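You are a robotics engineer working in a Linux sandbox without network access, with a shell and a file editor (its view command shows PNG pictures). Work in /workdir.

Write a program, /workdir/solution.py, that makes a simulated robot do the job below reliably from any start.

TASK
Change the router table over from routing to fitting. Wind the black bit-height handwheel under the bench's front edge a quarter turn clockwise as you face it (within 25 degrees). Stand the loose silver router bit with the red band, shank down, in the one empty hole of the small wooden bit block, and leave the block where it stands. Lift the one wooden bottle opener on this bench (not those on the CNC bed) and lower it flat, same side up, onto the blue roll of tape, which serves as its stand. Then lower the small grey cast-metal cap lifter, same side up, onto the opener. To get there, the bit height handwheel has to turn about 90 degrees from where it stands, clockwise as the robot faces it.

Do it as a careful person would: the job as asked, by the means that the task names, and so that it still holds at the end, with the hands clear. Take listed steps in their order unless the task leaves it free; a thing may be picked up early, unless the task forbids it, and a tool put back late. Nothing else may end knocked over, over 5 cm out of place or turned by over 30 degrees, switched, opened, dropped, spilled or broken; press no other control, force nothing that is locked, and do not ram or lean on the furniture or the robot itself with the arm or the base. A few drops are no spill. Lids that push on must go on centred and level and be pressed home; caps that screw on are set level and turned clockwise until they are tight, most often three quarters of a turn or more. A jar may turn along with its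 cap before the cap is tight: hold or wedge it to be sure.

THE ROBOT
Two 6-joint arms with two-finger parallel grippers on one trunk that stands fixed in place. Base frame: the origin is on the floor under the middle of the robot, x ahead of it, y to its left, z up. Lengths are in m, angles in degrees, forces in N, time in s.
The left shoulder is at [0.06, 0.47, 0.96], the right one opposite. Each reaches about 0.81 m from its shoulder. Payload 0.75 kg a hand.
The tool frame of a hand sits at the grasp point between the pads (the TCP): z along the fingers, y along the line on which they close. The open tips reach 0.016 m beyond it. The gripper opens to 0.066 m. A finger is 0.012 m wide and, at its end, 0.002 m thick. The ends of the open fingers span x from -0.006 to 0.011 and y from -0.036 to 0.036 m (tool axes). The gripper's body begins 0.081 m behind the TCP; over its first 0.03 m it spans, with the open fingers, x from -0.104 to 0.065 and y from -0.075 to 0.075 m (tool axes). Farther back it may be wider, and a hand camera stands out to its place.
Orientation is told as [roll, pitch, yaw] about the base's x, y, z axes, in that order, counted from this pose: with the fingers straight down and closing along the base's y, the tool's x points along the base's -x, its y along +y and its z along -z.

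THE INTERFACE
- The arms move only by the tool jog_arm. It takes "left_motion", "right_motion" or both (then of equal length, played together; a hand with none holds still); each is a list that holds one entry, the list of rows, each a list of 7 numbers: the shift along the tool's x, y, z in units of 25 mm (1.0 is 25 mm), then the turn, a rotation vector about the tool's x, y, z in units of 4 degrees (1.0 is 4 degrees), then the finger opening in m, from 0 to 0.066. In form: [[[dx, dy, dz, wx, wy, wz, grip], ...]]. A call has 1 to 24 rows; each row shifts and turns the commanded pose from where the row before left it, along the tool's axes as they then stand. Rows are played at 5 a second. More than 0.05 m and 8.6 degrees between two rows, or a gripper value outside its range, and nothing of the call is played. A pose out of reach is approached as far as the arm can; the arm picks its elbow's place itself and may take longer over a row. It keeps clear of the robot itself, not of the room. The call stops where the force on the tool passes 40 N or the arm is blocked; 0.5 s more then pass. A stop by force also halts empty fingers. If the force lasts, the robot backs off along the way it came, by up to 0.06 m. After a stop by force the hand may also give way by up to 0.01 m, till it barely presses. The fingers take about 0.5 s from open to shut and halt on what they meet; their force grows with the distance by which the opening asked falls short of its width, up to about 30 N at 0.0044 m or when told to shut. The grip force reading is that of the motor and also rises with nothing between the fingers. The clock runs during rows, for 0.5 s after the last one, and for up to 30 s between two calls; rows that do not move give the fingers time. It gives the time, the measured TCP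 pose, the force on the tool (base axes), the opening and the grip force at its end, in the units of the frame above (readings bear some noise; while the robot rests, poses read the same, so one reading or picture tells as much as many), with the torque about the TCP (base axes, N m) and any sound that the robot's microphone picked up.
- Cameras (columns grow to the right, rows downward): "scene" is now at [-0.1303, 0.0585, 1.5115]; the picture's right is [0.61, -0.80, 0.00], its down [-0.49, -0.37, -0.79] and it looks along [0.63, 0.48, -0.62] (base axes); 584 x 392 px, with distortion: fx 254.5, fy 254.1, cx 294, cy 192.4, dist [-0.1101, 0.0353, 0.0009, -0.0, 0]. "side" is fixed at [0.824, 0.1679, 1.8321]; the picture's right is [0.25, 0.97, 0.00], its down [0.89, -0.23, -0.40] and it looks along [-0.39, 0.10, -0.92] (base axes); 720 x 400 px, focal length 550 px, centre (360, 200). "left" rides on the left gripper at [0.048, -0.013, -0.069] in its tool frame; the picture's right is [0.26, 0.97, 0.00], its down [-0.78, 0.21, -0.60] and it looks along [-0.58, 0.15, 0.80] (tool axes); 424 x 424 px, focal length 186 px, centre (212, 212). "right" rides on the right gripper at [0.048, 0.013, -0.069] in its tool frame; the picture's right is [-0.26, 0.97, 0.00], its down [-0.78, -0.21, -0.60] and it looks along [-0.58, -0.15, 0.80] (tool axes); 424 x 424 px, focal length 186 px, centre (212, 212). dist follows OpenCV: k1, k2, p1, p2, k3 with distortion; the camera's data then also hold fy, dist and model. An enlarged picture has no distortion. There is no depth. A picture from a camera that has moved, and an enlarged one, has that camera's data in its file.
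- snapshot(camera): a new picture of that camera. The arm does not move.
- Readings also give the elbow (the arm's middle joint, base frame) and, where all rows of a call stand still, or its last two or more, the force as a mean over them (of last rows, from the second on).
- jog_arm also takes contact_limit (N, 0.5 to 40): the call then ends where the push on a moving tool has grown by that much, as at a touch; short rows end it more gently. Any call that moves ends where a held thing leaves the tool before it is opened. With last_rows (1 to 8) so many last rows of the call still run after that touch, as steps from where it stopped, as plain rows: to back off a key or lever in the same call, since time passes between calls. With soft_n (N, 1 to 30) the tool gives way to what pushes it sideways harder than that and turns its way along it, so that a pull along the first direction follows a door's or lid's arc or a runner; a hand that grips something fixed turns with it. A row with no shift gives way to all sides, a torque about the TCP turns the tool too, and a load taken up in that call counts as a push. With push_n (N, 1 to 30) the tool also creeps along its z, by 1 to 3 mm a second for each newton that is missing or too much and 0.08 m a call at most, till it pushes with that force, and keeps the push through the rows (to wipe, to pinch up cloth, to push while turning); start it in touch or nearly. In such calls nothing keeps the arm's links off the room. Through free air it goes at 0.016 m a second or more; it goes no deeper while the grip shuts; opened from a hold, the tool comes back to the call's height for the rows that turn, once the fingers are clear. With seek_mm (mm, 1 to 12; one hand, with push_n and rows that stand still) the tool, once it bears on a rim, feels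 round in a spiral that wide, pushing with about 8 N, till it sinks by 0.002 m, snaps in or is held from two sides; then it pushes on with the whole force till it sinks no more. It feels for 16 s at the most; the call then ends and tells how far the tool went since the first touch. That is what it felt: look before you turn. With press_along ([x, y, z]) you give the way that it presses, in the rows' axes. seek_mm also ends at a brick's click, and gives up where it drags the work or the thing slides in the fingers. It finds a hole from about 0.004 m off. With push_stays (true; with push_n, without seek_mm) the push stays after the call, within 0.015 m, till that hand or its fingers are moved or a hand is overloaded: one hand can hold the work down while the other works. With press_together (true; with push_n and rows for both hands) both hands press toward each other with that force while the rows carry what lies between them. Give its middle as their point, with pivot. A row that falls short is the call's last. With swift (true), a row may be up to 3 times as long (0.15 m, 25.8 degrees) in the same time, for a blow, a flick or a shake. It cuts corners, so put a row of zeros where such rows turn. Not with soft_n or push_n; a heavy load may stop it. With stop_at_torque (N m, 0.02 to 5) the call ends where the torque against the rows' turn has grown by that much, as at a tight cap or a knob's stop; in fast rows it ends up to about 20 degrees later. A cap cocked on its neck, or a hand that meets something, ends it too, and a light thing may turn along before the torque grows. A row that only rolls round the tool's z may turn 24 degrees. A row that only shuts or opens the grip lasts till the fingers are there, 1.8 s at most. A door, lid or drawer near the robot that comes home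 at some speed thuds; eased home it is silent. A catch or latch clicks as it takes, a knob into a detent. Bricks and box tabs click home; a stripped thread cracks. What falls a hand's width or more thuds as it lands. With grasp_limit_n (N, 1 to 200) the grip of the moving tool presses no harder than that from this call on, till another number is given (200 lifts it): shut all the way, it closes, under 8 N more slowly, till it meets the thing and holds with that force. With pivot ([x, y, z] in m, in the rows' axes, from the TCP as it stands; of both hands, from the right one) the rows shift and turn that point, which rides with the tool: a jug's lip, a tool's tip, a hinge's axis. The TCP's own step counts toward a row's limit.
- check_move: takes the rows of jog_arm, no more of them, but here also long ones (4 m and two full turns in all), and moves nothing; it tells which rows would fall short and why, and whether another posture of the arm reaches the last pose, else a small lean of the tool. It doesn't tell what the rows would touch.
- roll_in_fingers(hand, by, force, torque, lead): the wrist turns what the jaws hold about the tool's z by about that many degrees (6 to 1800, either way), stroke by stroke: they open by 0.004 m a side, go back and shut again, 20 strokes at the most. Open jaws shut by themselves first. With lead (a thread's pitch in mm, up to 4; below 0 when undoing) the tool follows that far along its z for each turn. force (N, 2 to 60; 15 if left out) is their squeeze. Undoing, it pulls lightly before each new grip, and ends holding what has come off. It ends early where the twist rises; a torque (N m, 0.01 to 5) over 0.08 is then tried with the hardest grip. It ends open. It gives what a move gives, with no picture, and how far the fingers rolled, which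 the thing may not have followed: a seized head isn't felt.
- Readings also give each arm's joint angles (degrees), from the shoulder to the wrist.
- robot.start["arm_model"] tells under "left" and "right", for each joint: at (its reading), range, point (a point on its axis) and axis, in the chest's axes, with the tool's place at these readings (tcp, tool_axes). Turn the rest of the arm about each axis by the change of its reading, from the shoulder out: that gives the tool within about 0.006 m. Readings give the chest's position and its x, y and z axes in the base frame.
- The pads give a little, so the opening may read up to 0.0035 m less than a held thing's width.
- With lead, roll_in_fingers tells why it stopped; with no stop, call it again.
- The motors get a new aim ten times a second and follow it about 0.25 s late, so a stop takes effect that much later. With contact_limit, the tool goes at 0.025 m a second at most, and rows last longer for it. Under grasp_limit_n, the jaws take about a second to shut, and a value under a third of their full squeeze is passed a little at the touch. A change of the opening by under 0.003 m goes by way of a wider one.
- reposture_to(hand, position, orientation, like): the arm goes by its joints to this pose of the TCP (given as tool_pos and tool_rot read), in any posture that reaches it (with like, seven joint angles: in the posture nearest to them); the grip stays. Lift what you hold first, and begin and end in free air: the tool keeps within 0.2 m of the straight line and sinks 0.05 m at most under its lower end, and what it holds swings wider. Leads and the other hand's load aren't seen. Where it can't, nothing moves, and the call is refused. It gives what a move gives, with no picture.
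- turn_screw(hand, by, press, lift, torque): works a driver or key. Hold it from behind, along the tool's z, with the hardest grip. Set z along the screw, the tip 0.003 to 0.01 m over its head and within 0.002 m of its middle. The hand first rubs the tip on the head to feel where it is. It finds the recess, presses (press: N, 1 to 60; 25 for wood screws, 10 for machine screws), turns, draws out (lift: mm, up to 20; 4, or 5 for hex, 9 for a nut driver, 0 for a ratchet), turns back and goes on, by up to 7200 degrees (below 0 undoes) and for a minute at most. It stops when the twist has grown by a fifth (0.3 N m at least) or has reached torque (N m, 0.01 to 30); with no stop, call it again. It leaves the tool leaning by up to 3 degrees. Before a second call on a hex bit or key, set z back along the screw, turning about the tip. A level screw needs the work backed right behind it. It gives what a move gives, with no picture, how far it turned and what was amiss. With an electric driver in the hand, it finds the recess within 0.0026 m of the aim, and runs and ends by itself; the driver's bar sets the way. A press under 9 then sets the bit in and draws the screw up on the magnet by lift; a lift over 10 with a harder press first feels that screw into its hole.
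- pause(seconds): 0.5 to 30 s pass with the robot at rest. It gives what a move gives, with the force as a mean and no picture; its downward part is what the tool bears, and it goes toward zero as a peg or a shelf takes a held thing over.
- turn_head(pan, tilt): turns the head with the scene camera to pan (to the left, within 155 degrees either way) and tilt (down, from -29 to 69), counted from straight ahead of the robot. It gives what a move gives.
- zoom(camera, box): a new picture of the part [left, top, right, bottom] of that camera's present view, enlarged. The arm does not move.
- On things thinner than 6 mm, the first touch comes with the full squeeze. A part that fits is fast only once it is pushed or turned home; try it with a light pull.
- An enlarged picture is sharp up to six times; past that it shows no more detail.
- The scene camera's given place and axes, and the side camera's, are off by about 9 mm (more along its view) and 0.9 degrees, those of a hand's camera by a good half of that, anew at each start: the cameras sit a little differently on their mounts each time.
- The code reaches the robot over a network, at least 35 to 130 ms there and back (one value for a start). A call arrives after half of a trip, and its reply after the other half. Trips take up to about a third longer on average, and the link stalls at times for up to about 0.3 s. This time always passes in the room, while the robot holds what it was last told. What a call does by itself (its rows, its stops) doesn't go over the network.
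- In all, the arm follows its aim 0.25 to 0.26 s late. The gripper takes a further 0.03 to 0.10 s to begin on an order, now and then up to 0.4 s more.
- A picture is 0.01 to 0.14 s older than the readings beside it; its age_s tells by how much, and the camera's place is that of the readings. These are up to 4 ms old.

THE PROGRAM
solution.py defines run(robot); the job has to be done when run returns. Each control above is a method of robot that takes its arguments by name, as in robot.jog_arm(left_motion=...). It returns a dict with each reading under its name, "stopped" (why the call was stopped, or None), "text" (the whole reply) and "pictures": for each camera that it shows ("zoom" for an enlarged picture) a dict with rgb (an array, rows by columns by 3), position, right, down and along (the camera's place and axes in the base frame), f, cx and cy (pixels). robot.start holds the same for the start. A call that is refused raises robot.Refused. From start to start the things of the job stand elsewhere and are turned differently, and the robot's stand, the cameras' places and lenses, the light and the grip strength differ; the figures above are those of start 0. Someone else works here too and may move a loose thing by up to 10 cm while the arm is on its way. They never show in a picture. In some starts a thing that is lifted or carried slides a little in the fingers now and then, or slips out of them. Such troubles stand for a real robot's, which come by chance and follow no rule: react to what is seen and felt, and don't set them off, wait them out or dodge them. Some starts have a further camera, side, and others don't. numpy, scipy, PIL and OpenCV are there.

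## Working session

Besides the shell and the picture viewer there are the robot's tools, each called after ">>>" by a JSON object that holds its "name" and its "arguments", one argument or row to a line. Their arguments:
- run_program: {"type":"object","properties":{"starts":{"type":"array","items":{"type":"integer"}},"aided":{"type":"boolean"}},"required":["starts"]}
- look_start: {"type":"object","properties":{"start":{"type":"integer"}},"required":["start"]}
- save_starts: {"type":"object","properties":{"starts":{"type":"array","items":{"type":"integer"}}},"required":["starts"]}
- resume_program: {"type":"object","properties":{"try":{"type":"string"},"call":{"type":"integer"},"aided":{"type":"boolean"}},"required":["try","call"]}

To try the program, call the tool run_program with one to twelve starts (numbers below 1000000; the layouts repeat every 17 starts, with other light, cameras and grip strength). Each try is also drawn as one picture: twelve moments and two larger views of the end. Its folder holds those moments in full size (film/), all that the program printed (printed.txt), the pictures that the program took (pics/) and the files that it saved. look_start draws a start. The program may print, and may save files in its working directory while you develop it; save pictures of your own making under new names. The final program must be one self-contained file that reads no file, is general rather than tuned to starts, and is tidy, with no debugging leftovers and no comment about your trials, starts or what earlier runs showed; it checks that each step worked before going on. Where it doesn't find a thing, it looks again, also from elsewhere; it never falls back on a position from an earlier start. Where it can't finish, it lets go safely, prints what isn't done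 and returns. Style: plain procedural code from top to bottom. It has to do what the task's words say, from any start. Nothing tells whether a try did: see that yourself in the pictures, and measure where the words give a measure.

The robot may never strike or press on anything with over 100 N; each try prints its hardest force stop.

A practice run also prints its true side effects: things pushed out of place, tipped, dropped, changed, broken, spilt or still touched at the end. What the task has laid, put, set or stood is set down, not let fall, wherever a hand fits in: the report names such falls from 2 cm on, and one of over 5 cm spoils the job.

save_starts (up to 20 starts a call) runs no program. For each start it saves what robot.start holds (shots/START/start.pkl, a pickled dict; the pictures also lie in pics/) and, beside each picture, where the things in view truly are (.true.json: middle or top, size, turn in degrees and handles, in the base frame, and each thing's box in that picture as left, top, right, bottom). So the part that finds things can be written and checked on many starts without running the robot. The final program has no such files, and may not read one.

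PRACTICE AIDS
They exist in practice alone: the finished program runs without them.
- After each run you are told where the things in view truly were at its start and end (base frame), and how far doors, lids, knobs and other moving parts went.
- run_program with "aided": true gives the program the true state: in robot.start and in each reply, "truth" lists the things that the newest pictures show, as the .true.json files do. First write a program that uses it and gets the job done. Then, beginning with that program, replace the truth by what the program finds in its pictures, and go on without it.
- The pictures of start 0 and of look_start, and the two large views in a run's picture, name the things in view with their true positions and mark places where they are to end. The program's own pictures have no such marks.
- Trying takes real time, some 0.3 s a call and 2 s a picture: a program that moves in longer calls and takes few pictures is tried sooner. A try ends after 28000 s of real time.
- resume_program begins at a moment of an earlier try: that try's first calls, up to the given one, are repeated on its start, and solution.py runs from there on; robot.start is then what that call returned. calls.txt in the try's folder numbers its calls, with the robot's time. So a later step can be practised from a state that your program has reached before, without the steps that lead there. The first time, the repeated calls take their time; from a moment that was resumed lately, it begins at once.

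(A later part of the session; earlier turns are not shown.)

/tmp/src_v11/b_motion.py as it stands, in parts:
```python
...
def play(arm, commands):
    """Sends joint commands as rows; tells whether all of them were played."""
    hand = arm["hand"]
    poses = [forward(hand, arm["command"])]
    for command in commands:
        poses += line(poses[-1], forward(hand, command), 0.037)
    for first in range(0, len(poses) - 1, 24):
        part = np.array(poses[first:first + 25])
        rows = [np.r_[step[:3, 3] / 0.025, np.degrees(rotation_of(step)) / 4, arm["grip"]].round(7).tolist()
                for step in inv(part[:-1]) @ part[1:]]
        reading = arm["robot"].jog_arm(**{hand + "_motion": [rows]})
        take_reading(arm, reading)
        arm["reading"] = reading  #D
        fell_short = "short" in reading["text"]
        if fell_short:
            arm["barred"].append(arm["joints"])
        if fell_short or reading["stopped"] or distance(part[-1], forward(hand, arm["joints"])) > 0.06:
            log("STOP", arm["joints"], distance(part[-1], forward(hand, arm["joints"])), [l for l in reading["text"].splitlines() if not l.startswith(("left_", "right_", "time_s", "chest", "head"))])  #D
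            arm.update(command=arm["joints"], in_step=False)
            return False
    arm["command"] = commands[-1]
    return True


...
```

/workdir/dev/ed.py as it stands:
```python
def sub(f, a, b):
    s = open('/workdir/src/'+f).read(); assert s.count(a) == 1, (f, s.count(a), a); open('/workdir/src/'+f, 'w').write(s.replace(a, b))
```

>>> {"name": "run_program", "arguments": {
  "starts": [10201,10208,10211,10214,10215,10200,10202,10203,10204,10205,10206,10207]
}}

```text
start 10201: the program ran to its end; ended at 329 s after 240 calls; force stops 0; side effects: none; picture: runs/047_start10201/film.png
truly, at the start (base frame, m): bit height handwheel middle [0.475, -0.16, 0.749], turned to -0.0 degrees (shut 0.0, open 360.0); straight bit middle [0.572, 0.142, 0.834], turned 90.0 degrees; fourth bit hole top [0.62, 0.024, 0.838], turned 0.0 degrees; rounded bottle opener middle [0.55, 0.41, 0.839], turned -90.0 degrees; masking tape middle [0.691, 0.345, 0.842], turned -90.0 degrees; cast cap lifter middle [0.669, 0.174, 0.841], turned -30.0 degrees; ball-nose bit middle [0.62, 0.048, 0.871], turned 0.0 degrees; end mill middle [0.62, 0.096, 0.871], turned 0.0 degrees; v-groove bit middle [0.62, 0.072, 0.869], turned 0.0 degrees; bit block middle [0.62, 0.06, 0.845], turned -90.0 degrees
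truly, at the end (base frame, m): bit height handwheel middle [0.475, -0.164, 0.745], turned to 85.5 degrees (shut 0.0, open 360.0); straight bit middle [0.619, 0.024, 0.87], turned 47.0 degrees; fourth bit hole top [0.619, 0.024, 0.838], turned -1.0 degrees; rounded bottle opener middle [0.694, 0.343, 0.864], turned -30.0 degrees; masking tape middle [0.691, 0.345, 0.842], turned -90.0 degrees; cast cap lifter middle [0.694, 0.343, 0.885], turned -31.0 degrees
truly, parts that move: bit height handwheel turns from 0 (shut) to 360 (open) degrees: -0 at the start, -0 to 85.5 on the way, 85.5 at the end; router switch turns from 0 (shut) to 30 (open) degrees: -0 at the start, -0 to -0 on the way, -0 at the end; sander switch slides from 0 (shut) to 14 (open) mm: 0 at the start, 0 to 0 on the way, 0 at the end; infeed featherboard knob turns from 0 (shut) to 180 (open) degrees: 0 at the start, 0 to 0 on the way, 0 at the end; sander pad turns from 0 (shut) to 360 (open) degrees: -0 at the start, -0 to -0 on the way, -0 at the end; infeed featherboard slides from 0 (shut) to 22 (open) mm: 0 at the start, 0 to 0 on the way, 0 at the end; round-over bit turns from 0 (shut) to 360 (open) degrees: 0 at the start, 0 to 0 on the way, 0 at the end; guide bearing turns from 0 (shut) to 360 (open) degrees: 0 at the start, 0 to 0 on the way, 0 at the end
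The job is done.

start 10208: the program ran to its end; ended at 370 s after 272 calls; force stops 0; side effects: none; picture: runs/047_start10208/film.png
truly, at the start (base frame, m): bit height handwheel middle [0.425, -0.21, 0.749], turned to -0.0 degrees (shut 0.0, open 360.0); straight bit middle [0.522, 0.092, 0.834], turned 90.0 degrees; fourth bit hole top [0.57, -0.026, 0.838], turned 0.0 degrees; rounded bottle opener middle [0.526, 0.472, 0.839], turned -178.0 degrees; masking tape middle [0.641, 0.295, 0.842], turned -90.0 degrees; cast cap lifter middle [0.539, 0.16, 0.841], turned -98.0 degrees; end mill middle [0.57, 0.046, 0.871], turned 0.0 degrees; v-groove bit middle [0.57, 0.022, 0.869], turned 0.0 degrees; ball-nose bit middle [0.57, -0.002, 0.871], turned 0.0 degrees; bit block middle [0.57, 0.01, 0.845], turned -90.0 degrees
truly, at the end (base frame, m): bit height handwheel middle [0.425, -0.214, 0.745], turned to 86.3 degrees (shut 0.0, open 360.0); straight bit middle [0.57, -0.027, 0.87], turned 92.0 degrees; fourth bit hole top [0.57, -0.027, 0.838], turned 0.0 degrees; rounded bottle opener middle [0.644, 0.295, 0.864], turned -59.0 degrees; masking tape middle [0.641, 0.295, 0.842], turned -90.0 degrees; cast cap lifter middle [0.644, 0.294, 0.885], turned -58.0 degrees
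truly, parts that move: bit height handwheel turns from 0 (shut) to 360 (open) degrees: -0 at the start, -0 to 86.3 on the way, 86.3 at the end; router switch turns from 0 (shut) to 30 (open) degrees: -0 at the start, -0 to -0 on the way, -0 at the end; infeed featherboard knob turns from 0 (shut) to 180 (open) degrees: 0 at the start, 0 to 0 on the way, 0 at the end; infeed featherboard slides from 0 (shut) to 22 (open) mm: 0 at the start, 0 to 0 on the way, 0 at the end; sander switch slides from 0 (shut) to 14 (open) mm: 0 at the start, 0 to 0 on the way, 0 at the end; guide bearing turns from 0 (shut) to 360 (open) degrees: 0 at the start, 0 to 0 on the way, 0 at the end; round-over bit turns from 0 (shut) to 360 (open) degrees: 0 at the start, 0 to 0 on the way, 0 at the end; router lift slides from -18 (shut) to 3 (open) mm: -0 at the start, -0 to 0.7 on the way, 0.7 at the end
The job is done.

start 10211: the program ran to its end; ended at 376 s after 267 calls; force stops 1, the hardest at 40 N; side effects: none; picture: runs/047_start10211/film.png
truly, at the start (base frame, m): bit height handwheel middle [0.525, -0.01, 0.749], turned to -0.0 degrees (shut 0.0, open 360.0); straight bit middle [0.622, 0.293, 0.834], turned 90.0 degrees; fourth bit hole top [0.67, 0.174, 0.838], turned 0.0 degrees; rounded bottle opener middle [0.564, 0.569, 0.839], turned 89.0 degrees; masking tape middle [0.737, 0.564, 0.842], turned 10.0 degrees; cast cap lifter middle [0.645, 0.365, 0.841], turned -160.0 degrees
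truly, at the end (base frame, m): bit height handwheel middle [0.525, -0.014, 0.745], turned to 96.3 degrees (shut 0.0, open 360.0); straight bit middle [0.669, 0.174, 0.87], turned 37.0 degrees; fourth bit hole top [0.669, 0.174, 0.838], turned 0.0 degrees; rounded bottle opener middle [0.737, 0.562, 0.864], turned -1.0 degrees; masking tape middle [0.737, 0.564, 0.842], turned 10.0 degrees; cast cap lifter middle [0.74, 0.562, 0.885], turned -157.0 degrees
truly, parts that move: bit height handwheel turns from 0 (shut) to 360 (open) degrees: -0 at the start, -0 to 96.3 on the way, 96.3 at the end; outfeed featherboard knob turns from 0 (shut) to 180 (open) degrees: 0 at the start, 0 to 0 on the way, 0 at the end; round-over bit turns from 0 (shut) to 360 (open) degrees: 0 at the start, 0 to 0 on the way, 0 at the end; outfeed featherboard slides from 0 (shut) to 22 (open) mm: 0 at the start, 0 to 0 on the way, 0 at the end; infeed featherboard knob turns from 0 (shut) to 180 (open) degrees: 0 at the start, 0 to 0 on the way, 0 at the end; router fence slides from 0 (shut) to 113 (open) mm: 0 at the start, 0 to 0 on the way, 0 at the end; infeed featherboard slides from 0 (shut) to 22 (open) mm: 0 at the start, 0 to 0 on the way, 0 at the end; guide bearing turns from 0 (shut) to 360 (open) degrees: 0 at the start, 0 to 0 on the way, 0 at the end
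The job is done.

start 10214: the program ran to its end; ended at 337 s after 257 calls; force stops 0; side effects: none; picture: runs/047_start10214/film.png
truly, at the start (base frame, m): bit height handwheel middle [0.375, -0.26, 0.749], turned to -0.0 degrees (shut 0.0, open 360.0); straight bit middle [0.472, 0.043, 0.834], turned 90.0 degrees; fourth bit hole top [0.52, -0.076, 0.838], turned 0.0 degrees; rounded bottle opener middle [0.442, 0.338, 0.839], turned -89.0 degrees; masking tape middle [0.591, 0.245, 0.842], turned -90.0 degrees; cast cap lifter middle [0.586, 0.096, 0.841], turned 69.0 degrees; ball-nose bit middle [0.52, -0.052, 0.871], turned 0.0 degrees; v-groove bit middle [0.52, -0.028, 0.869], turned 0.0 degrees; end mill middle [0.52, -0.004, 0.871], turned 0.0 degrees; bit block middle [0.52, -0.04, 0.845], turned -90.0 degrees
truly, at the end (base frame, m): bit height handwheel middle [0.375, -0.264, 0.745], turned to 92.6 degrees (shut 0.0, open 360.0); straight bit middle [0.519, -0.077, 0.87], turned 112.0 degrees; fourth bit hole top [0.519, -0.076, 0.838], turned -1.0 degrees; rounded bottle opener middle [0.593, 0.242, 0.864], turned -10.0 degrees; masking tape middle [0.592, 0.245, 0.842], turned -90.0 degrees; cast cap lifter middle [0.593, 0.24, 0.885], turned 75.0 degrees
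truly, parts that move: bit height handwheel turns from 0 (shut) to 360 (open) degrees: -0 at the start, -0 to 92.6 on the way, 92.6 at the end; infeed featherboard knob turns from 0 (shut) to 180 (open) degrees: 0 at the start, 0 to 0 on the way, 0 at the end; infeed featherboard slides from 0 (shut) to 22 (open) mm: 0 at the start, 0 to 0 on the way, 0 at the end; router switch turns from 0 (shut) to 30 (open) degrees: -0 at the start, -0 to -0 on the way, -0 at the end; round-over bit turns from 0 (shut) to 360 (open) degrees: 0 at the start, 0 to 0 on the way, 0 at the end; sander switch slides from 0 (shut) to 14 (open) mm: 0 at the start, 0 to 0 on the way, 0 at the end; router fence slides from 0 (shut) to 113 (open) mm: 0 at the start, 0 to 0 on the way, 0 at the end; outfeed featherboard knob turns from 0 (shut) to 180 (open) degrees: 0 at the start, 0 to 0 on the way, 0 at the end
The job is done.

start 10215: the program ran to its end; ended at 325 s after 244 calls; force stops 0; side effects: none; picture: runs/047_start10215/film.png
truly, at the start (base frame, m): bit height handwheel middle [0.425, -0.21, 0.749], turned to -0.0 degrees (shut 0.0, open 360.0); straight bit middle [0.522, 0.092, 0.834], turned 90.0 degrees; fourth bit hole top [0.57, -0.026, 0.838], turned 0.0 degrees; rounded bottle opener middle [0.5, 0.36, 0.839], turned -90.0 degrees; masking tape middle [0.659, 0.325, 0.842], turned -83.0 degrees; cast cap lifter middle [0.552, 0.161, 0.841], turned 94.0 degrees; ball-nose bit middle [0.57, -0.002, 0.871], turned 0.0 degrees; v-groove bit middle [0.57, 0.022, 0.869], turned 0.0 degrees; end mill middle [0.57, 0.046, 0.871], turned 0.0 degrees; bit block middle [0.57, 0.01, 0.845], turned -90.0 degrees
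truly, at the end (base frame, m): bit height handwheel middle [0.425, -0.214, 0.745], turned to 90.3 degrees (shut 0.0, open 360.0); straight bit middle [0.568, -0.028, 0.87], turned 91.0 degrees; fourth bit hole top [0.569, -0.028, 0.838], turned -1.0 degrees; rounded bottle opener middle [0.662, 0.324, 0.864], turned -60.0 degrees; masking tape middle [0.659, 0.325, 0.842], turned -83.0 degrees; cast cap lifter middle [0.662, 0.321, 0.885], turned 114.0 degrees
truly, parts that move: bit height handwheel turns from 0 (shut) to 360 (open) degrees: -0 at the start, -0 to 90.3 on the way, 90.3 at the end; router switch turns from 0 (shut) to 30 (open) degrees: -0 at the start, -0 to -0 on the way, -0 at the end; infeed featherboard knob turns from 0 (shut) to 180 (open) degrees: 0 at the start, 0 to 0 on the way, 0 at the end; sander switch slides from 0 (shut) to 14 (open) mm: 0 at the start, 0 to 0 on the way, 0 at the end; infeed featherboard slides from 0 (shut) to 22 (open) mm: 0 at the start, 0 to 0 on the way, 0 at the end; round-over bit turns from 0 (shut) to 360 (open) degrees: 0 at the start, 0 to 0 on the way, 0 at the end; sander pad turns from 0 (shut) to 360 (open) degrees: -0 at the start, -0 to -0 on the way, -0 at the end; infeed fence knob turns from 0 (shut) to 180 (open) degrees: 0 at the start, 0 to 0 on the way, 0 at the end
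The job is done.

start 10200: the program ran to its end; ended at 333 s after 243 calls; force stops 0; side effects: none; picture: runs/047_start10200/film.png
truly, at the start (base frame, m): bit height handwheel middle [0.475, 0.04, 0.749], turned to -0.0 degrees (shut 0.0, open 360.0); straight bit middle [0.572, 0.342, 0.834], turned 90.0 degrees; fourth bit hole top [0.62, 0.224, 0.838], turned 0.0 degrees; rounded bottle opener middle [0.55, 0.61, 0.839], turned -90.0 degrees; masking tape middle [0.691, 0.545, 0.842], turned -90.0 degrees; cast cap lifter middle [0.583, 0.406, 0.841], turned 103.0 degrees; end mill middle [0.62, 0.296, 0.871], turned 0.0 degrees; v-groove bit middle [0.62, 0.272, 0.869], turned 0.0 degrees; ball-nose bit middle [0.62, 0.248, 0.871], turned 0.0 degrees; bit block middle [0.62, 0.26, 0.845], turned -90.0 degrees
truly, at the end (base frame, m): bit height handwheel middle [0.475, 0.036, 0.745], turned to 93.2 degrees (shut 0.0, open 360.0); straight bit middle [0.619, 0.223, 0.87], turned 61.0 degrees; fourth bit hole top [0.619, 0.223, 0.838], turned 0.0 degrees; rounded bottle opener middle [0.695, 0.543, 0.864], turned -21.0 degrees; masking tape middle [0.692, 0.545, 0.842], turned -90.0 degrees; cast cap lifter middle [0.697, 0.541, 0.885], turned 144.0 degrees
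truly, parts that move: bit height handwheel turns from 0 (shut) to 360 (open) degrees: -0 at the start, -0 to 93.2 on the way, 93.2 at the end; round-over bit turns from 0 (shut) to 360 (open) degrees: 0 at the start, 0 to 0 on the way, 0 at the end; outfeed featherboard knob turns from 0 (shut) to 180 (open) degrees: 0 at the start, 0 to 0 on the way, 0 at the end; outfeed featherboard slides from 0 (shut) to 22 (open) mm: 0 at the start, 0 to 0 on the way, 0 at the end; router fence slides from 0 (shut) to 113 (open) mm: 0 at the start, 0 to 0 on the way, 0 at the end; infeed featherboard knob turns from 0 (shut) to 180 (open) degrees: 0 at the start, 0 to 0 on the way, 0 at the end; guide bearing turns from 0 (shut) to 360 (open) degrees: 0 at the start, 0 to 0 on the way, 0 at the end; infeed featherboard slides from 0 (shut) to 22 (open) mm: 0 at the start, 0 to 0 on the way, 0 at the end
The job is done.

start 10202: the program ran to its end; ended at 372 s after 279 calls; force stops 0; side effects: none; picture: runs/047_start10202/film.png
truly, at the start (base frame, m): bit height handwheel middle [0.425, -0.31, 0.749], turned to -0.0 degrees (shut 0.0, open 360.0); straight bit middle [0.522, -0.007, 0.834], turned 90.0 degrees; fourth bit hole top [0.57, -0.126, 0.838], turned 0.0 degrees; rounded bottle opener middle [0.486, 0.281, 0.839], turned 85.0 degrees; masking tape middle [0.641, 0.19, 0.842], turned 3.0 degrees; cast cap lifter middle [0.517, 0.082, 0.841], turned 169.0 degrees; v-groove bit middle [0.57, -0.078, 0.869], turned 0.0 degrees; ball-nose bit middle [0.57, -0.102, 0.871], turned 0.0 degrees; end mill middle [0.57, -0.054, 0.871], turned 0.0 degrees; bit block middle [0.57, -0.09, 0.845], turned -90.0 degrees
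truly, at the end (base frame, m): bit height handwheel middle [0.425, -0.314, 0.745], turned to 89.4 degrees (shut 0.0, open 360.0); straight bit middle [0.569, -0.126, 0.87], turned 112.0 degrees; fourth bit hole top [0.57, -0.126, 0.838], turned 0.0 degrees; rounded bottle opener middle [0.642, 0.189, 0.864], turned -4.0 degrees; masking tape middle [0.641, 0.19, 0.842], turned 3.0 degrees; cast cap lifter middle [0.644, 0.187, 0.885], turned 170.0 degrees
truly, parts that move: bit height handwheel turns from 0 (shut) to 360 (open) degrees: -0 at the start, -0 to 89.4 on the way, 89.4 at the end; infeed featherboard knob turns from 0 (shut) to 180 (open) degrees: 0 at the start, 0 to 0 on the way, 0 at the end; round-over bit turns from 0 (shut) to 360 (open) degrees: 0 at the start, 0 to 0 on the way, 0 at the end; infeed featherboard slides from 0 (shut) to 22 (open) mm: 0 at the start, 0 to 0 on the way, 0 at the end; router switch turns from 0 (shut) to 30 (open) degrees: -0 at the start, -0 to -0 on the way, -0 at the end; sander switch slides from 0 (shut) to 14 (open) mm: 0 at the start, 0 to 0 on the way, 0 at the end; infeed fence knob turns from 0 (shut) to 180 (open) degrees: 0 at the start, 0 to 0 on the way, 0 at the end; router fence slides from 0 (shut) to 113 (open) mm: 0 at the start, 0 to 0 on the way, 0 at the end
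The job is done.

start 10203: the program ran to its end; ended at 373 s after 293 calls; force stops 0; side effects: none; picture: runs/047_start10203/film.png
truly, at the start (base frame, m): bit height handwheel middle [0.325, -0.31, 0.749], turned to -0.0 degrees (shut 0.0, open 360.0); straight bit middle [0.422, -0.007, 0.834], turned 90.0 degrees; fourth bit hole top [0.47, -0.126, 0.838], turned 0.0 degrees; rounded bottle opener middle [0.4, 0.26, 0.839], turned -90.0 degrees; masking tape middle [0.56, 0.295, 0.842], turned 101.0 degrees; cast cap lifter middle [0.472, 0.062, 0.841], turned -110.0 degrees; v-groove bit middle [0.47, -0.078, 0.869], turned 0.0 degrees; ball-nose bit middle [0.47, -0.102, 0.871], turned 0.0 degrees; end mill middle [0.47, -0.054, 0.871], turned 0.0 degrees; bit block middle [0.47, -0.09, 0.845], turned -90.0 degrees
truly, at the end (base frame, m): bit height handwheel middle [0.325, -0.314, 0.745], turned to 90.6 degrees (shut 0.0, open 360.0); straight bit middle [0.469, -0.126, 0.87], turned 113.0 degrees; fourth bit hole top [0.47, -0.126, 0.838], turned 0.0 degrees; rounded bottle opener middle [0.561, 0.294, 0.864], turned -40.0 degrees; masking tape middle [0.56, 0.295, 0.842], turned 101.0 degrees; cast cap lifter middle [0.562, 0.294, 0.885], turned -109.0 degrees
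truly, parts that move: bit height handwheel turns from 0 (shut) to 360 (open) degrees: -0 at the start, -0 to 90.6 on the way, 90.6 at the end; infeed featherboard knob turns from 0 (shut) to 180 (open) degrees: 0 at the start, 0 to 0 on the way, 0 at the end; round-over bit turns from 0 (shut) to 360 (open) degrees: 0 at the start, 0 to 0 on the way, 0 at the end; infeed featherboard slides from 0 (shut) to 22 (open) mm: 0 at the start, 0 to 0 on the way, 0 at the end; router switch turns from 0 (shut) to 30 (open) degrees: -0 at the start, -0 to -0 on the way, -0 at the end; sander switch slides from 0 (shut) to 14 (open) mm: 0 at the start, 0 to 0 on the way, 0 at the end; router fence slides from 0 (shut) to 113 (open) mm: 0 at the start, 0 to 0 on the way, 0 at the end; outfeed featherboard knob turns from 0 (shut) to 180 (open) degrees: 0 at the start, 0 to 0 on the way, 0 at the end
The job is done.

start 10204: the program ran to its end; ended at 346 s after 253 calls; force stops 0; side effects: none; picture: runs/047_start10204/film.png
truly, at the start (base frame, m): bit height handwheel middle [0.425, -0.21, 0.749], turned to -0.0 degrees (shut 0.0, open 360.0); straight bit middle [0.522, 0.092, 0.834], turned 90.0 degrees; fourth bit hole top [0.57, -0.026, 0.838], turned 0.0 degrees; rounded bottle opener middle [0.5, 0.36, 0.839], turned -90.0 degrees; masking tape middle [0.661, 0.271, 0.842], turned -93.0 degrees; cast cap lifter middle [0.628, 0.157, 0.841], turned 175.0 degrees; ball-nose bit middle [0.57, -0.002, 0.871], turned 0.0 degrees; v-groove bit middle [0.57, 0.022, 0.869], turned 0.0 degrees; end mill middle [0.57, 0.046, 0.871], turned 0.0 degrees; bit block middle [0.57, 0.01, 0.845], turned -90.0 degrees
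truly, at the end (base frame, m): bit height handwheel middle [0.425, -0.214, 0.745], turned to 86.3 degrees (shut 0.0, open 360.0); straight bit middle [0.568, -0.027, 0.87], turned 92.0 degrees; fourth bit hole top [0.568, -0.026, 0.838], turned -1.0 degrees; rounded bottle opener middle [0.662, 0.27, 0.864], turned 10.0 degrees; masking tape middle [0.661, 0.271, 0.842], turned -93.0 degrees; cast cap lifter middle [0.663, 0.27, 0.885], turned 176.0 degrees
truly, parts that move: bit height handwheel turns from 0 (shut) to 360 (open) degrees: -0 at the start, -0 to 86.3 on the way, 86.3 at the end; infeed featherboard knob turns from 0 (shut) to 180 (open) degrees: 0 at the start, 0 to 0 on the way, 0 at the end; router switch turns from 0 (shut) to 30 (open) degrees: -0 at the start, -0 to -0 on the way, -0 at the end; infeed featherboard slides from 0 (shut) to 22 (open) mm: 0 at the start, 0 to 0 on the way, 0 at the end; round-over bit turns from 0 (shut) to 360 (open) degrees: 0 at the start, 0 to 0 on the way, 0 at the end; sander switch slides from 0 (shut) to 14 (open) mm: 0 at the start, 0 to 0 on the way, 0 at the end; guide bearing turns from 0 (shut) to 360 (open) degrees: 0 at the start, 0 to 0 on the way, 0 at the end; outfeed featherboard knob turns from 0 (shut) to 180 (open) degrees: 0 at the start, 0 to 0 on the way, 0 at the end
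The job is done.

start 10205: the program ran to its end; ended at 300 s after 240 calls; force stops 0; side effects: none; picture: runs/047_start10205/film.png
truly, at the start (base frame, m): bit height handwheel middle [0.325, -0.31, 0.749], turned to -0.0 degrees (shut 0.0, open 360.0); straight bit middle [0.422, -0.007, 0.834], turned 90.0 degrees; fourth bit hole top [0.47, -0.126, 0.838], turned 0.0 degrees; rounded bottle opener middle [0.381, 0.306, 0.839], turned -90.0 degrees; masking tape middle [0.558, 0.22, 0.842], turned 171.0 degrees; cast cap lifter middle [0.376, 0.059, 0.841], turned 176.0 degrees; v-groove bit middle [0.47, -0.078, 0.869], turned 0.0 degrees; ball-nose bit middle [0.47, -0.102, 0.871], turned 0.0 degrees; end mill middle [0.47, -0.054, 0.871], turned 0.0 degrees; bit block middle [0.47, -0.09, 0.845], turned -90.0 degrees; round-over bit middle [0.725, -0.07, 0.826], turned to 0.0 degrees (shut 0.0, open 360.0)
truly, at the end (base frame, m): bit height handwheel middle [0.325, -0.314, 0.745], turned to 92.1 degrees (shut 0.0, open 360.0); straight bit middle [0.469, -0.126, 0.87], turned 109.0 degrees; fourth bit hole top [0.47, -0.126, 0.838], turned 0.0 degrees; rounded bottle opener middle [0.558, 0.22, 0.864], turned -90.0 degrees; masking tape middle [0.558, 0.22, 0.842], turned 171.0 degrees; cast cap lifter middle [0.557, 0.219, 0.885], turned 176.0 degrees
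truly, parts that move: bit height handwheel turns from 0 (shut) to 360 (open) degrees: -0 at the start, -0 to 92.1 on the way, 92.1 at the end; round-over bit turns from 0 (shut) to 360 (open) degrees: 0 at the start, 0 to 0 on the way, 0 at the end; infeed featherboard knob turns from 0 (shut) to 180 (open) degrees: 0 at the start, 0 to 0 on the way, 0 at the end; infeed featherboard slides from 0 (shut) to 22 (open) mm: 0 at the start, 0 to 0 on the way, 0 at the end; router switch turns from 0 (shut) to 30 (open) degrees: -0 at the start, -0 to -0 on the way, -0 at the end; sander switch slides from 0 (shut) to 14 (open) mm: 0 at the start, 0 to 0 on the way, 0 at the end; router fence slides from 0 (shut) to 113 (open) mm: 0 at the start, 0 to 0 on the way, 0 at the end; guide bearing turns from 0 (shut) to 360 (open) degrees: 0 at the start, 0 to 0 on the way, 0 at the end
The job is done.

start 10206: the program ran to its end; ended at 336 s after 261 calls; force stops 0; side effects: none; picture: runs/047_start10206/film.png
truly, at the start (base frame, m): bit height handwheel middle [0.325, -0.21, 0.749], turned to -0.0 degrees (shut 0.0, open 360.0); straight bit middle [0.422, 0.093, 0.834], turned 90.0 degrees; fourth bit hole top [0.47, -0.026, 0.838], turned 0.0 degrees; rounded bottle opener middle [0.4, 0.36, 0.839], turned -90.0 degrees; masking tape middle [0.541, 0.295, 0.842], turned -90.0 degrees; cast cap lifter middle [0.541, 0.154, 0.841], turned 29.0 degrees; ball-nose bit middle [0.47, -0.002, 0.871], turned 0.0 degrees; v-groove bit middle [0.47, 0.022, 0.869], turned 0.0 degrees; end mill middle [0.47, 0.046, 0.871], turned 0.0 degrees; bit block middle [0.47, 0.01, 0.845], turned -90.0 degrees; round-over bit middle [0.725, 0.03,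 0.826], turned to 0.0 degrees (shut 0.0, open 360.0)
truly, at the end (base frame, m): bit height handwheel middle [0.325, -0.214, 0.746], turned to 81.9 degrees (shut 0.0, open 360.0); straight bit middle [0.47, -0.026, 0.87], turned 113.0 degrees; fourth bit hole top [0.47, -0.026, 0.838], turned 0.0 degrees; rounded bottle opener middle [0.545, 0.296, 0.864], turned 0.0 degrees; masking tape middle [0.542, 0.295, 0.842], turned -90.0 degrees; cast cap lifter middle [0.547, 0.297, 0.885], turned 28.0 degrees
truly, parts that move: bit height handwheel turns from 0 (shut) to 360 (open) degrees: -0 at the start, -0 to 81.9 on the way, 81.9 at the end; round-over bit turns from 0 (shut) to 360 (open) degrees: 0 at the start, 0 to 0 on the way, 0 at the end; infeed featherboard knob turns from 0 (shut) to 180 (open) degrees: 0 at the start, 0 to 0 on the way, 0 at the end; infeed featherboard slides from 0 (shut) to 22 (open) mm: 0 at the start, 0 to 0 on the way, 0 at the end; router switch turns from 0 (shut) to 30 (open) degrees: -0 at the start, -0 to -0 on the way, -0 at the end; sander switch slides from 0 (shut) to 14 (open) mm: 0 at the start, 0 to 0 on the way, 0 at the end; router fence slides from 0 (shut) to 113 (open) mm: 0 at the start, 0 to 0 on the way, 0 at the end; outfeed featherboard knob turns from 0 (shut) to 180 (open) degrees: 0 at the start, 0 to 0 on the way, 0 at the end
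The job is done.

start 10207: the program ran to its end; ended at 386 s after 299 calls; force stops 0; side effects: none; picture: runs/047_start10207/film.png
truly, at the start (base frame, m): bit height handwheel middle [0.325, -0.21, 0.749], turned to -0.0 degrees (shut 0.0, open 360.0); straight bit middle [0.422, 0.093, 0.834], turned 90.0 degrees; fourth bit hole top [0.47, -0.026, 0.838], turned 0.0 degrees; rounded bottle opener middle [0.4, 0.36, 0.839], turned -90.0 degrees; masking tape middle [0.559, 0.342, 0.842], turned 9.0 degrees; cast cap lifter middle [0.54, 0.173, 0.841], turned -57.0 degrees; v-groove bit middle [0.47, 0.022, 0.869], turned 0.0 degrees; ball-nose bit middle [0.47, -0.002, 0.871], turned 0.0 degrees; end mill middle [0.47, 0.046, 0.871], turned 0.0 degrees; bit block middle [0.47, 0.01, 0.845], turned -90.0 degrees; round-over bit middle [0.725, 0.03, 0.826], turned to 0.0 degrees (shut 0.0, open 360.0)
truly, at the end (base frame, m): bit height handwheel middle [0.325, -0.214, 0.745], turned to 92.2 degrees (shut 0.0, open 360.0); straight bit middle [0.469, -0.028, 0.87], turned 112.0 degrees; fourth bit hole top [0.469, -0.028, 0.838], turned 0.0 degrees; rounded bottle opener middle [0.56, 0.341, 0.864], turned -30.0 degrees; masking tape middle [0.559, 0.342, 0.842], turned 9.0 degrees; cast cap lifter middle [0.559, 0.342, 0.885], turned -56.0 degrees
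truly, parts that move: bit height handwheel turns from 0 (shut) to 360 (open) degrees: -0 at the start, -0 to 92.2 on the way, 92.2 at the end; round-over bit turns from 0 (shut) to 360 (open) degrees: 0 at the start, 0 to 0 on the way, 0 at the end; infeed featherboard knob turns from 0 (shut) to 180 (open) degrees: 0 at the start, 0 to 0 on the way, 0 at the end; infeed featherboard slides from 0 (shut) to 22 (open) mm: 0 at the start, 0 to 0 on the way, 0 at the end; router switch turns from 0 (shut) to 30 (open) degrees: -0 at the start, -0 to -0 on the way, -0 at the end; sander switch slides from 0 (shut) to 14 (open) mm: 0 at the start, 0 to 0 on the way, 0 at the end; router fence slides from 0 (shut) to 113 (open) mm: 0 at the start, 0 to 0 on the way, 0 at the end; outfeed featherboard knob turns from 0 (shut) to 180 (open) degrees: 0 at the start, 0 to 0 on the way, 0 at the end
The job is done.
```

```bash
cd /workdir; cp solution.py /tmp/solution_047.py; ls runs/047_start10207 runs/047_start10207/film | head -40; head -5 runs/047_start10207/calls.txt | cut -c1-400; sed -n '225,232p' runs/046_start8507/calls.txt | cut -c1-400; grep -n -i -E "stop|left the|thud|slid" runs/047_*/calls.txt | cut -c1-260 | head -20
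```

```text
runs/047_start10207:
calls.txt
film
film.png
pics
printed.txt
solution.py

runs/047_start10207/film:
00_0s.png
01_22s.png
02_39s.png
03_60s.png
04_91s.png
05_113s.png
06_144s.png
07_176s.png
08_219s.png
09_272s.png
10_320s.png
11_386s.png
1 5.2 s jog_arm
2 6.1 s reposture_to
3 9.3 s jog_arm
4 12.6 s jog_arm
5 18.0 s jog_arm
225 313.0 s jog_arm
226 315.1 s jog_arm
227 316.2 s pause
228 316.3 s snapshot
229 320.8 s jog_arm
230 326.3 s jog_arm
231 327.9 s jog_arm
232 328.7 s reposture_to
```

View /workdir/runs/047_start10211/film.png

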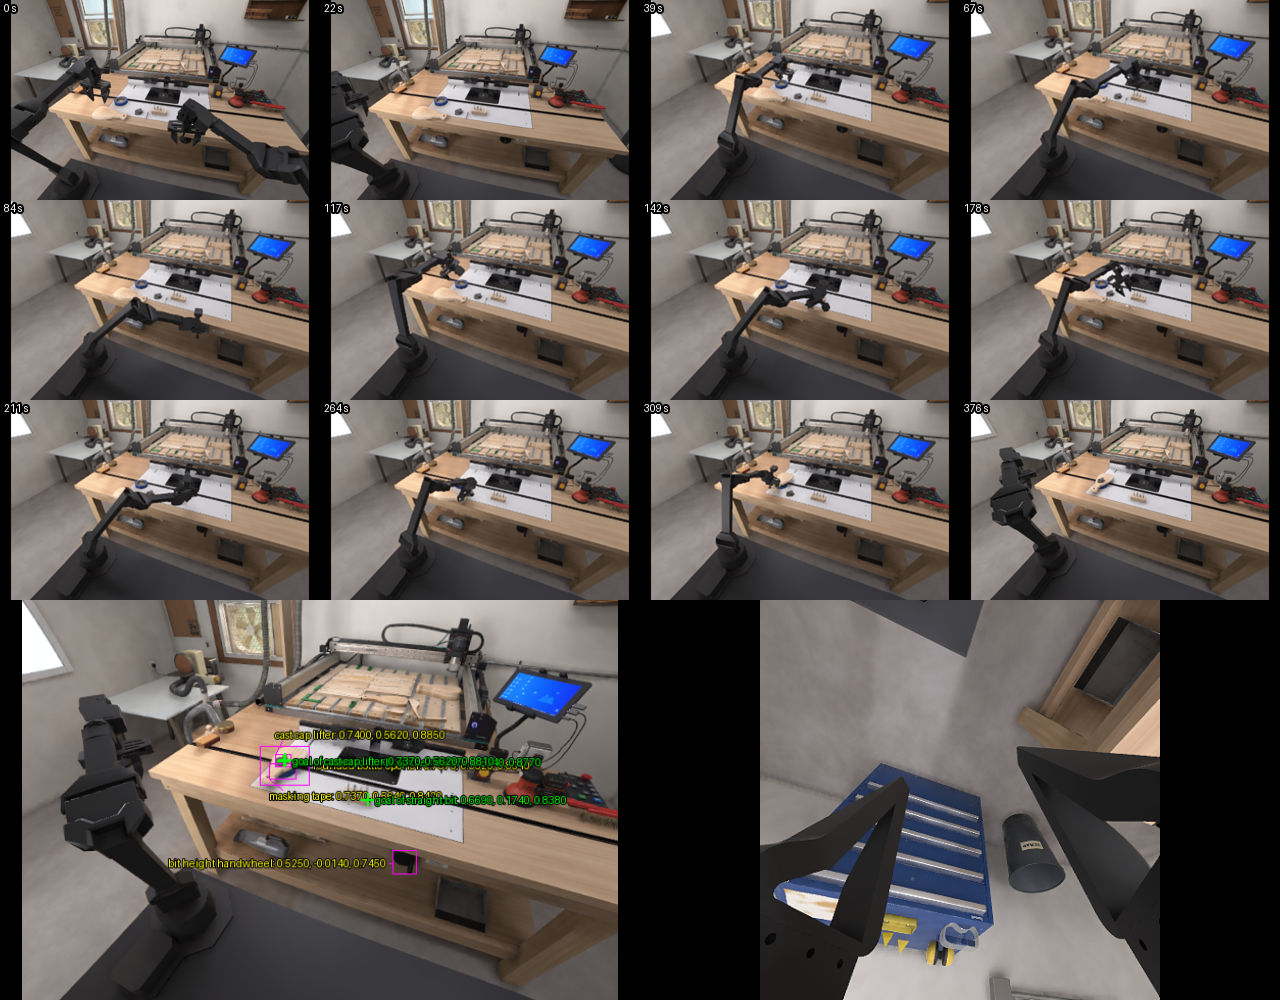

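```bash
cd /workdir; cat dev/dig.py | head -40; grep -h -i -E "stopped|left the|thud" runs/046_*/log.txt runs/04[12]_*/log.txt | cut -c1-330 | head -20; grep -n "#D" src/b_motion.py
```

```text
import sys,glob,re,numpy as np
for f in sorted(glob.glob(f'/workdir/runs/{sys.argv[1]}/log.txt'),key=lambda f:(f[14:17],int(f.split('start')[1].split('/')[0]))):
    L=[l.split() for l in open(f)]; L=[l for l in L if len(l)>2]; o=[]; tips=0
    for l in L:
        k=l[2]
        if k=='PLAN': o.append(l[3][:2]+{'True':'!','place':'!','drag':'>'}.get(l[4],'~'))
        if k=='plan': o.append('W')
        if k=='gripped': o.append('g')
        if k=='lifted' and (float(l[5])>2.5 or float(l[4])<0.003): o.append('tilt%.0f/w%.0f'%(float(l[5]),1e3*float(l[4])))
        if k=='TIP': tips+=1
        if k=='STOP': t=' '.join(l); o.append('[%s@%s]'%('LOST' if 'left the tool' in t else 'FORCE' if 'force' in t else 'short' if 'short' in t else 'STOP',l[0]))
        if k=='support':
            v=np.array(re.findall(r'-?\d+\.?\d*',' '.join(l[4:])),float)
            if np.linalg.norm(v)>3: o.append('supp%.0f'%np.linalg.norm(v))
        if k=='SOUND' or k=='TEXT' and 'stopped' not in l[4]: o.append('{%s@%s}'%(' '.join(l[4:])[:40],l[0]))
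    lk=[float(l[5]) for l in L if l[2]=='look']
    print(f.split('/')[-2],' '.join(o),'| tips',tips,'head %.2f'%min(float(l[3]) for l in L if l[2]=='head'),'mount %.2f'%min([float(l[4]) for l in L if l[2]=='mount']+[9]),'wheel %.2f'%min([float(l[4]) for l in L if l[2]=='wheel']+[9]),'badlooks %d/%d'%(sum(q<=0.45 for q in lk),len(lk)))
  89  141.0 TEXT jog_arm ['stopped in row 7 (right hand): the held thing left the tool; the commanded pose is now the measured one']
  89  141.0 STOP [ 2.4569 51.054  50.9217 25.7595 85.0682 74.688 ] 0.0156 ["right joints allow a turn about the tool's z of: [100.0, -250.0]", 'stopped in row 7 (right hand): the held thing left the tool; the commanded pose is now the measured one']
 201  282.8 TEXT jog_arm ['stopped in row 9 (left hand): the held thing left the tool; the commanded pose is now the measured one']
 201  282.8 STOP [ 43.0873  49.5668  50.9756 -23.1286  97.1566 132.7151] 0.0123 ["left joints allow a turn about the tool's z of: [300.0, -40.0]", 'stopped in row 9 (left hand): the held thing left the tool; the commanded pose is now the measured one']
 229  320.8 TEXT jog_arm ['stopped in row 19 (left hand): the held thing left the tool; the commanded pose is now the measured one']
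 229  320.8 STOP [ 12.2117  36.7004  61.6767   5.2568  82.2175 -48.8469] 0.0145 ["left joints allow a turn about the tool's z of: [120.0, -220.0]", 'stopped in row 19 (left hand): the held thing left the tool; the commanded pose is now the measured one']
  64  109.8 TEXT jog_arm ['stopped in row 23 (left hand): the force on the tool passed its limit at 40 N (the readings are from after the stop); the commanded pose is now the measured one']
  64  109.8 STOP [ 36.0594  44.6756  35.0831  -7.4819  94.2319 -21.6549] 0.0049 ["left joints allow a turn about the tool's z of: [150.0, -190.0]", 'stops so far: 1, the hardest at 40 N', 'stopped in row 23 (left hand): the force on the tool passed its limit at 40 N (the readings are from after the stop); the commanded pose is n
 138  240.4 TEXT jog_arm ['stopped in row 9 (left hand): the held thing left the tool; the commanded pose is now the measured one']
 138  240.4 STOP [ 10.6184  40.1129  70.1688 -29.6932  80.0915 111.3749] 0.0131 ["left joints allow a turn about the tool's z of: [280.0, -60.0]", 'stopped in row 9 (left hand): the held thing left the tool; the commanded pose is now the measured one']
 226  298.2 TEXT jog_arm ['stopped in row 10 (right hand): the held thing left the tool; the commanded pose is now the measured one']
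 226  298.2 STOP [ 7.1879 42.6398 55.7536  0.9594 52.2845 -4.6084] 0.1151 ["right joints allow a turn about the tool's z of: [180.0, -170.0]", 'stopped in row 10 (right hand): the held thing left the tool; the commanded pose is now the measured one']
   3    6.8 TEXT jog_arm ['stopped in row 3 (right hand): the force on the tool passed its limit at 40 N (the readings are from after the stop); the commanded pose is now the measured one']
   3    6.8 STOP [ 64.7049  42.1265  29.1135   0.0259 107.7755  64.6099] 0.15 ["right joints allow a turn about the tool's z of: [110.0, -240.0]", 'stops so far: 1, the hardest at 40 N', 'stopped in row 3 (right hand): the force on the tool passed its limit at 40 N (the readings are from after the stop); the commanded pose is no
  92  149.3 TEXT jog_arm ['stopped in row 10 (left hand): the held thing left the tool; the commanded pose is now the measured one']
  92  149.3 STOP [ 57.1943  38.8378  64.2933 -35.4408  53.8578  64.9776] 0.1694 ["left joints allow a turn about the tool's z of: [240.0, -110.0]", 'stopped in row 10 (left hand): the held thing left the tool; the commanded pose is now the measured one']
  63  106.5 TEXT jog_arm ['stopped in row 14 (right hand): the held thing left the tool; the commanded pose is now the measured one']
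  63  106.5 STOP [ 44.5474  43.8217  55.1965 -37.4881  66.8886  76.7989] 0.2264 ["right joints allow a turn about the tool's z of: [90.0, -250.0]", 'stopped in row 14 (right hand): the held thing left the tool; the commanded pose is now the measured one']
71:        arm["reading"] = reading  #D
76:            log("STOP", arm["joints"], distance(part[-1], forward(hand, arm["joints"])), [l for l in reading["text"].splitlines() if not l.startswith(("left_", "right_", "time_s", "chest", "head"))])  #D
126:    if len(legs_of(path)) > 1: log("  legs", len(legs_of(path)), path[:, 2].min(), arm["shortfall"], arm["reading"][arm["hand"] + "_ft_force"])  #D
147:        log("  move", arm["hand"], pose[:3, 3], "miss", (tool_pose(arm)[:3, 3] - pose[:3, 3]) * 1e3, arm["trim"][:3])  #D
```

```bash
cd /workdir/dev; python3 - <<'E'
from ed import sub
sub('b_motion.py', '''        fell_short = "short" in reading["text"]
''', '''        if reading["stopped"]:
            print("A move of the", hand, "arm ended early:", reading["stopped"])
        fell_short = "short" in reading["text"]
''')
E
cd /workdir; ./build.sh
```

```text
1879 solution.py
```

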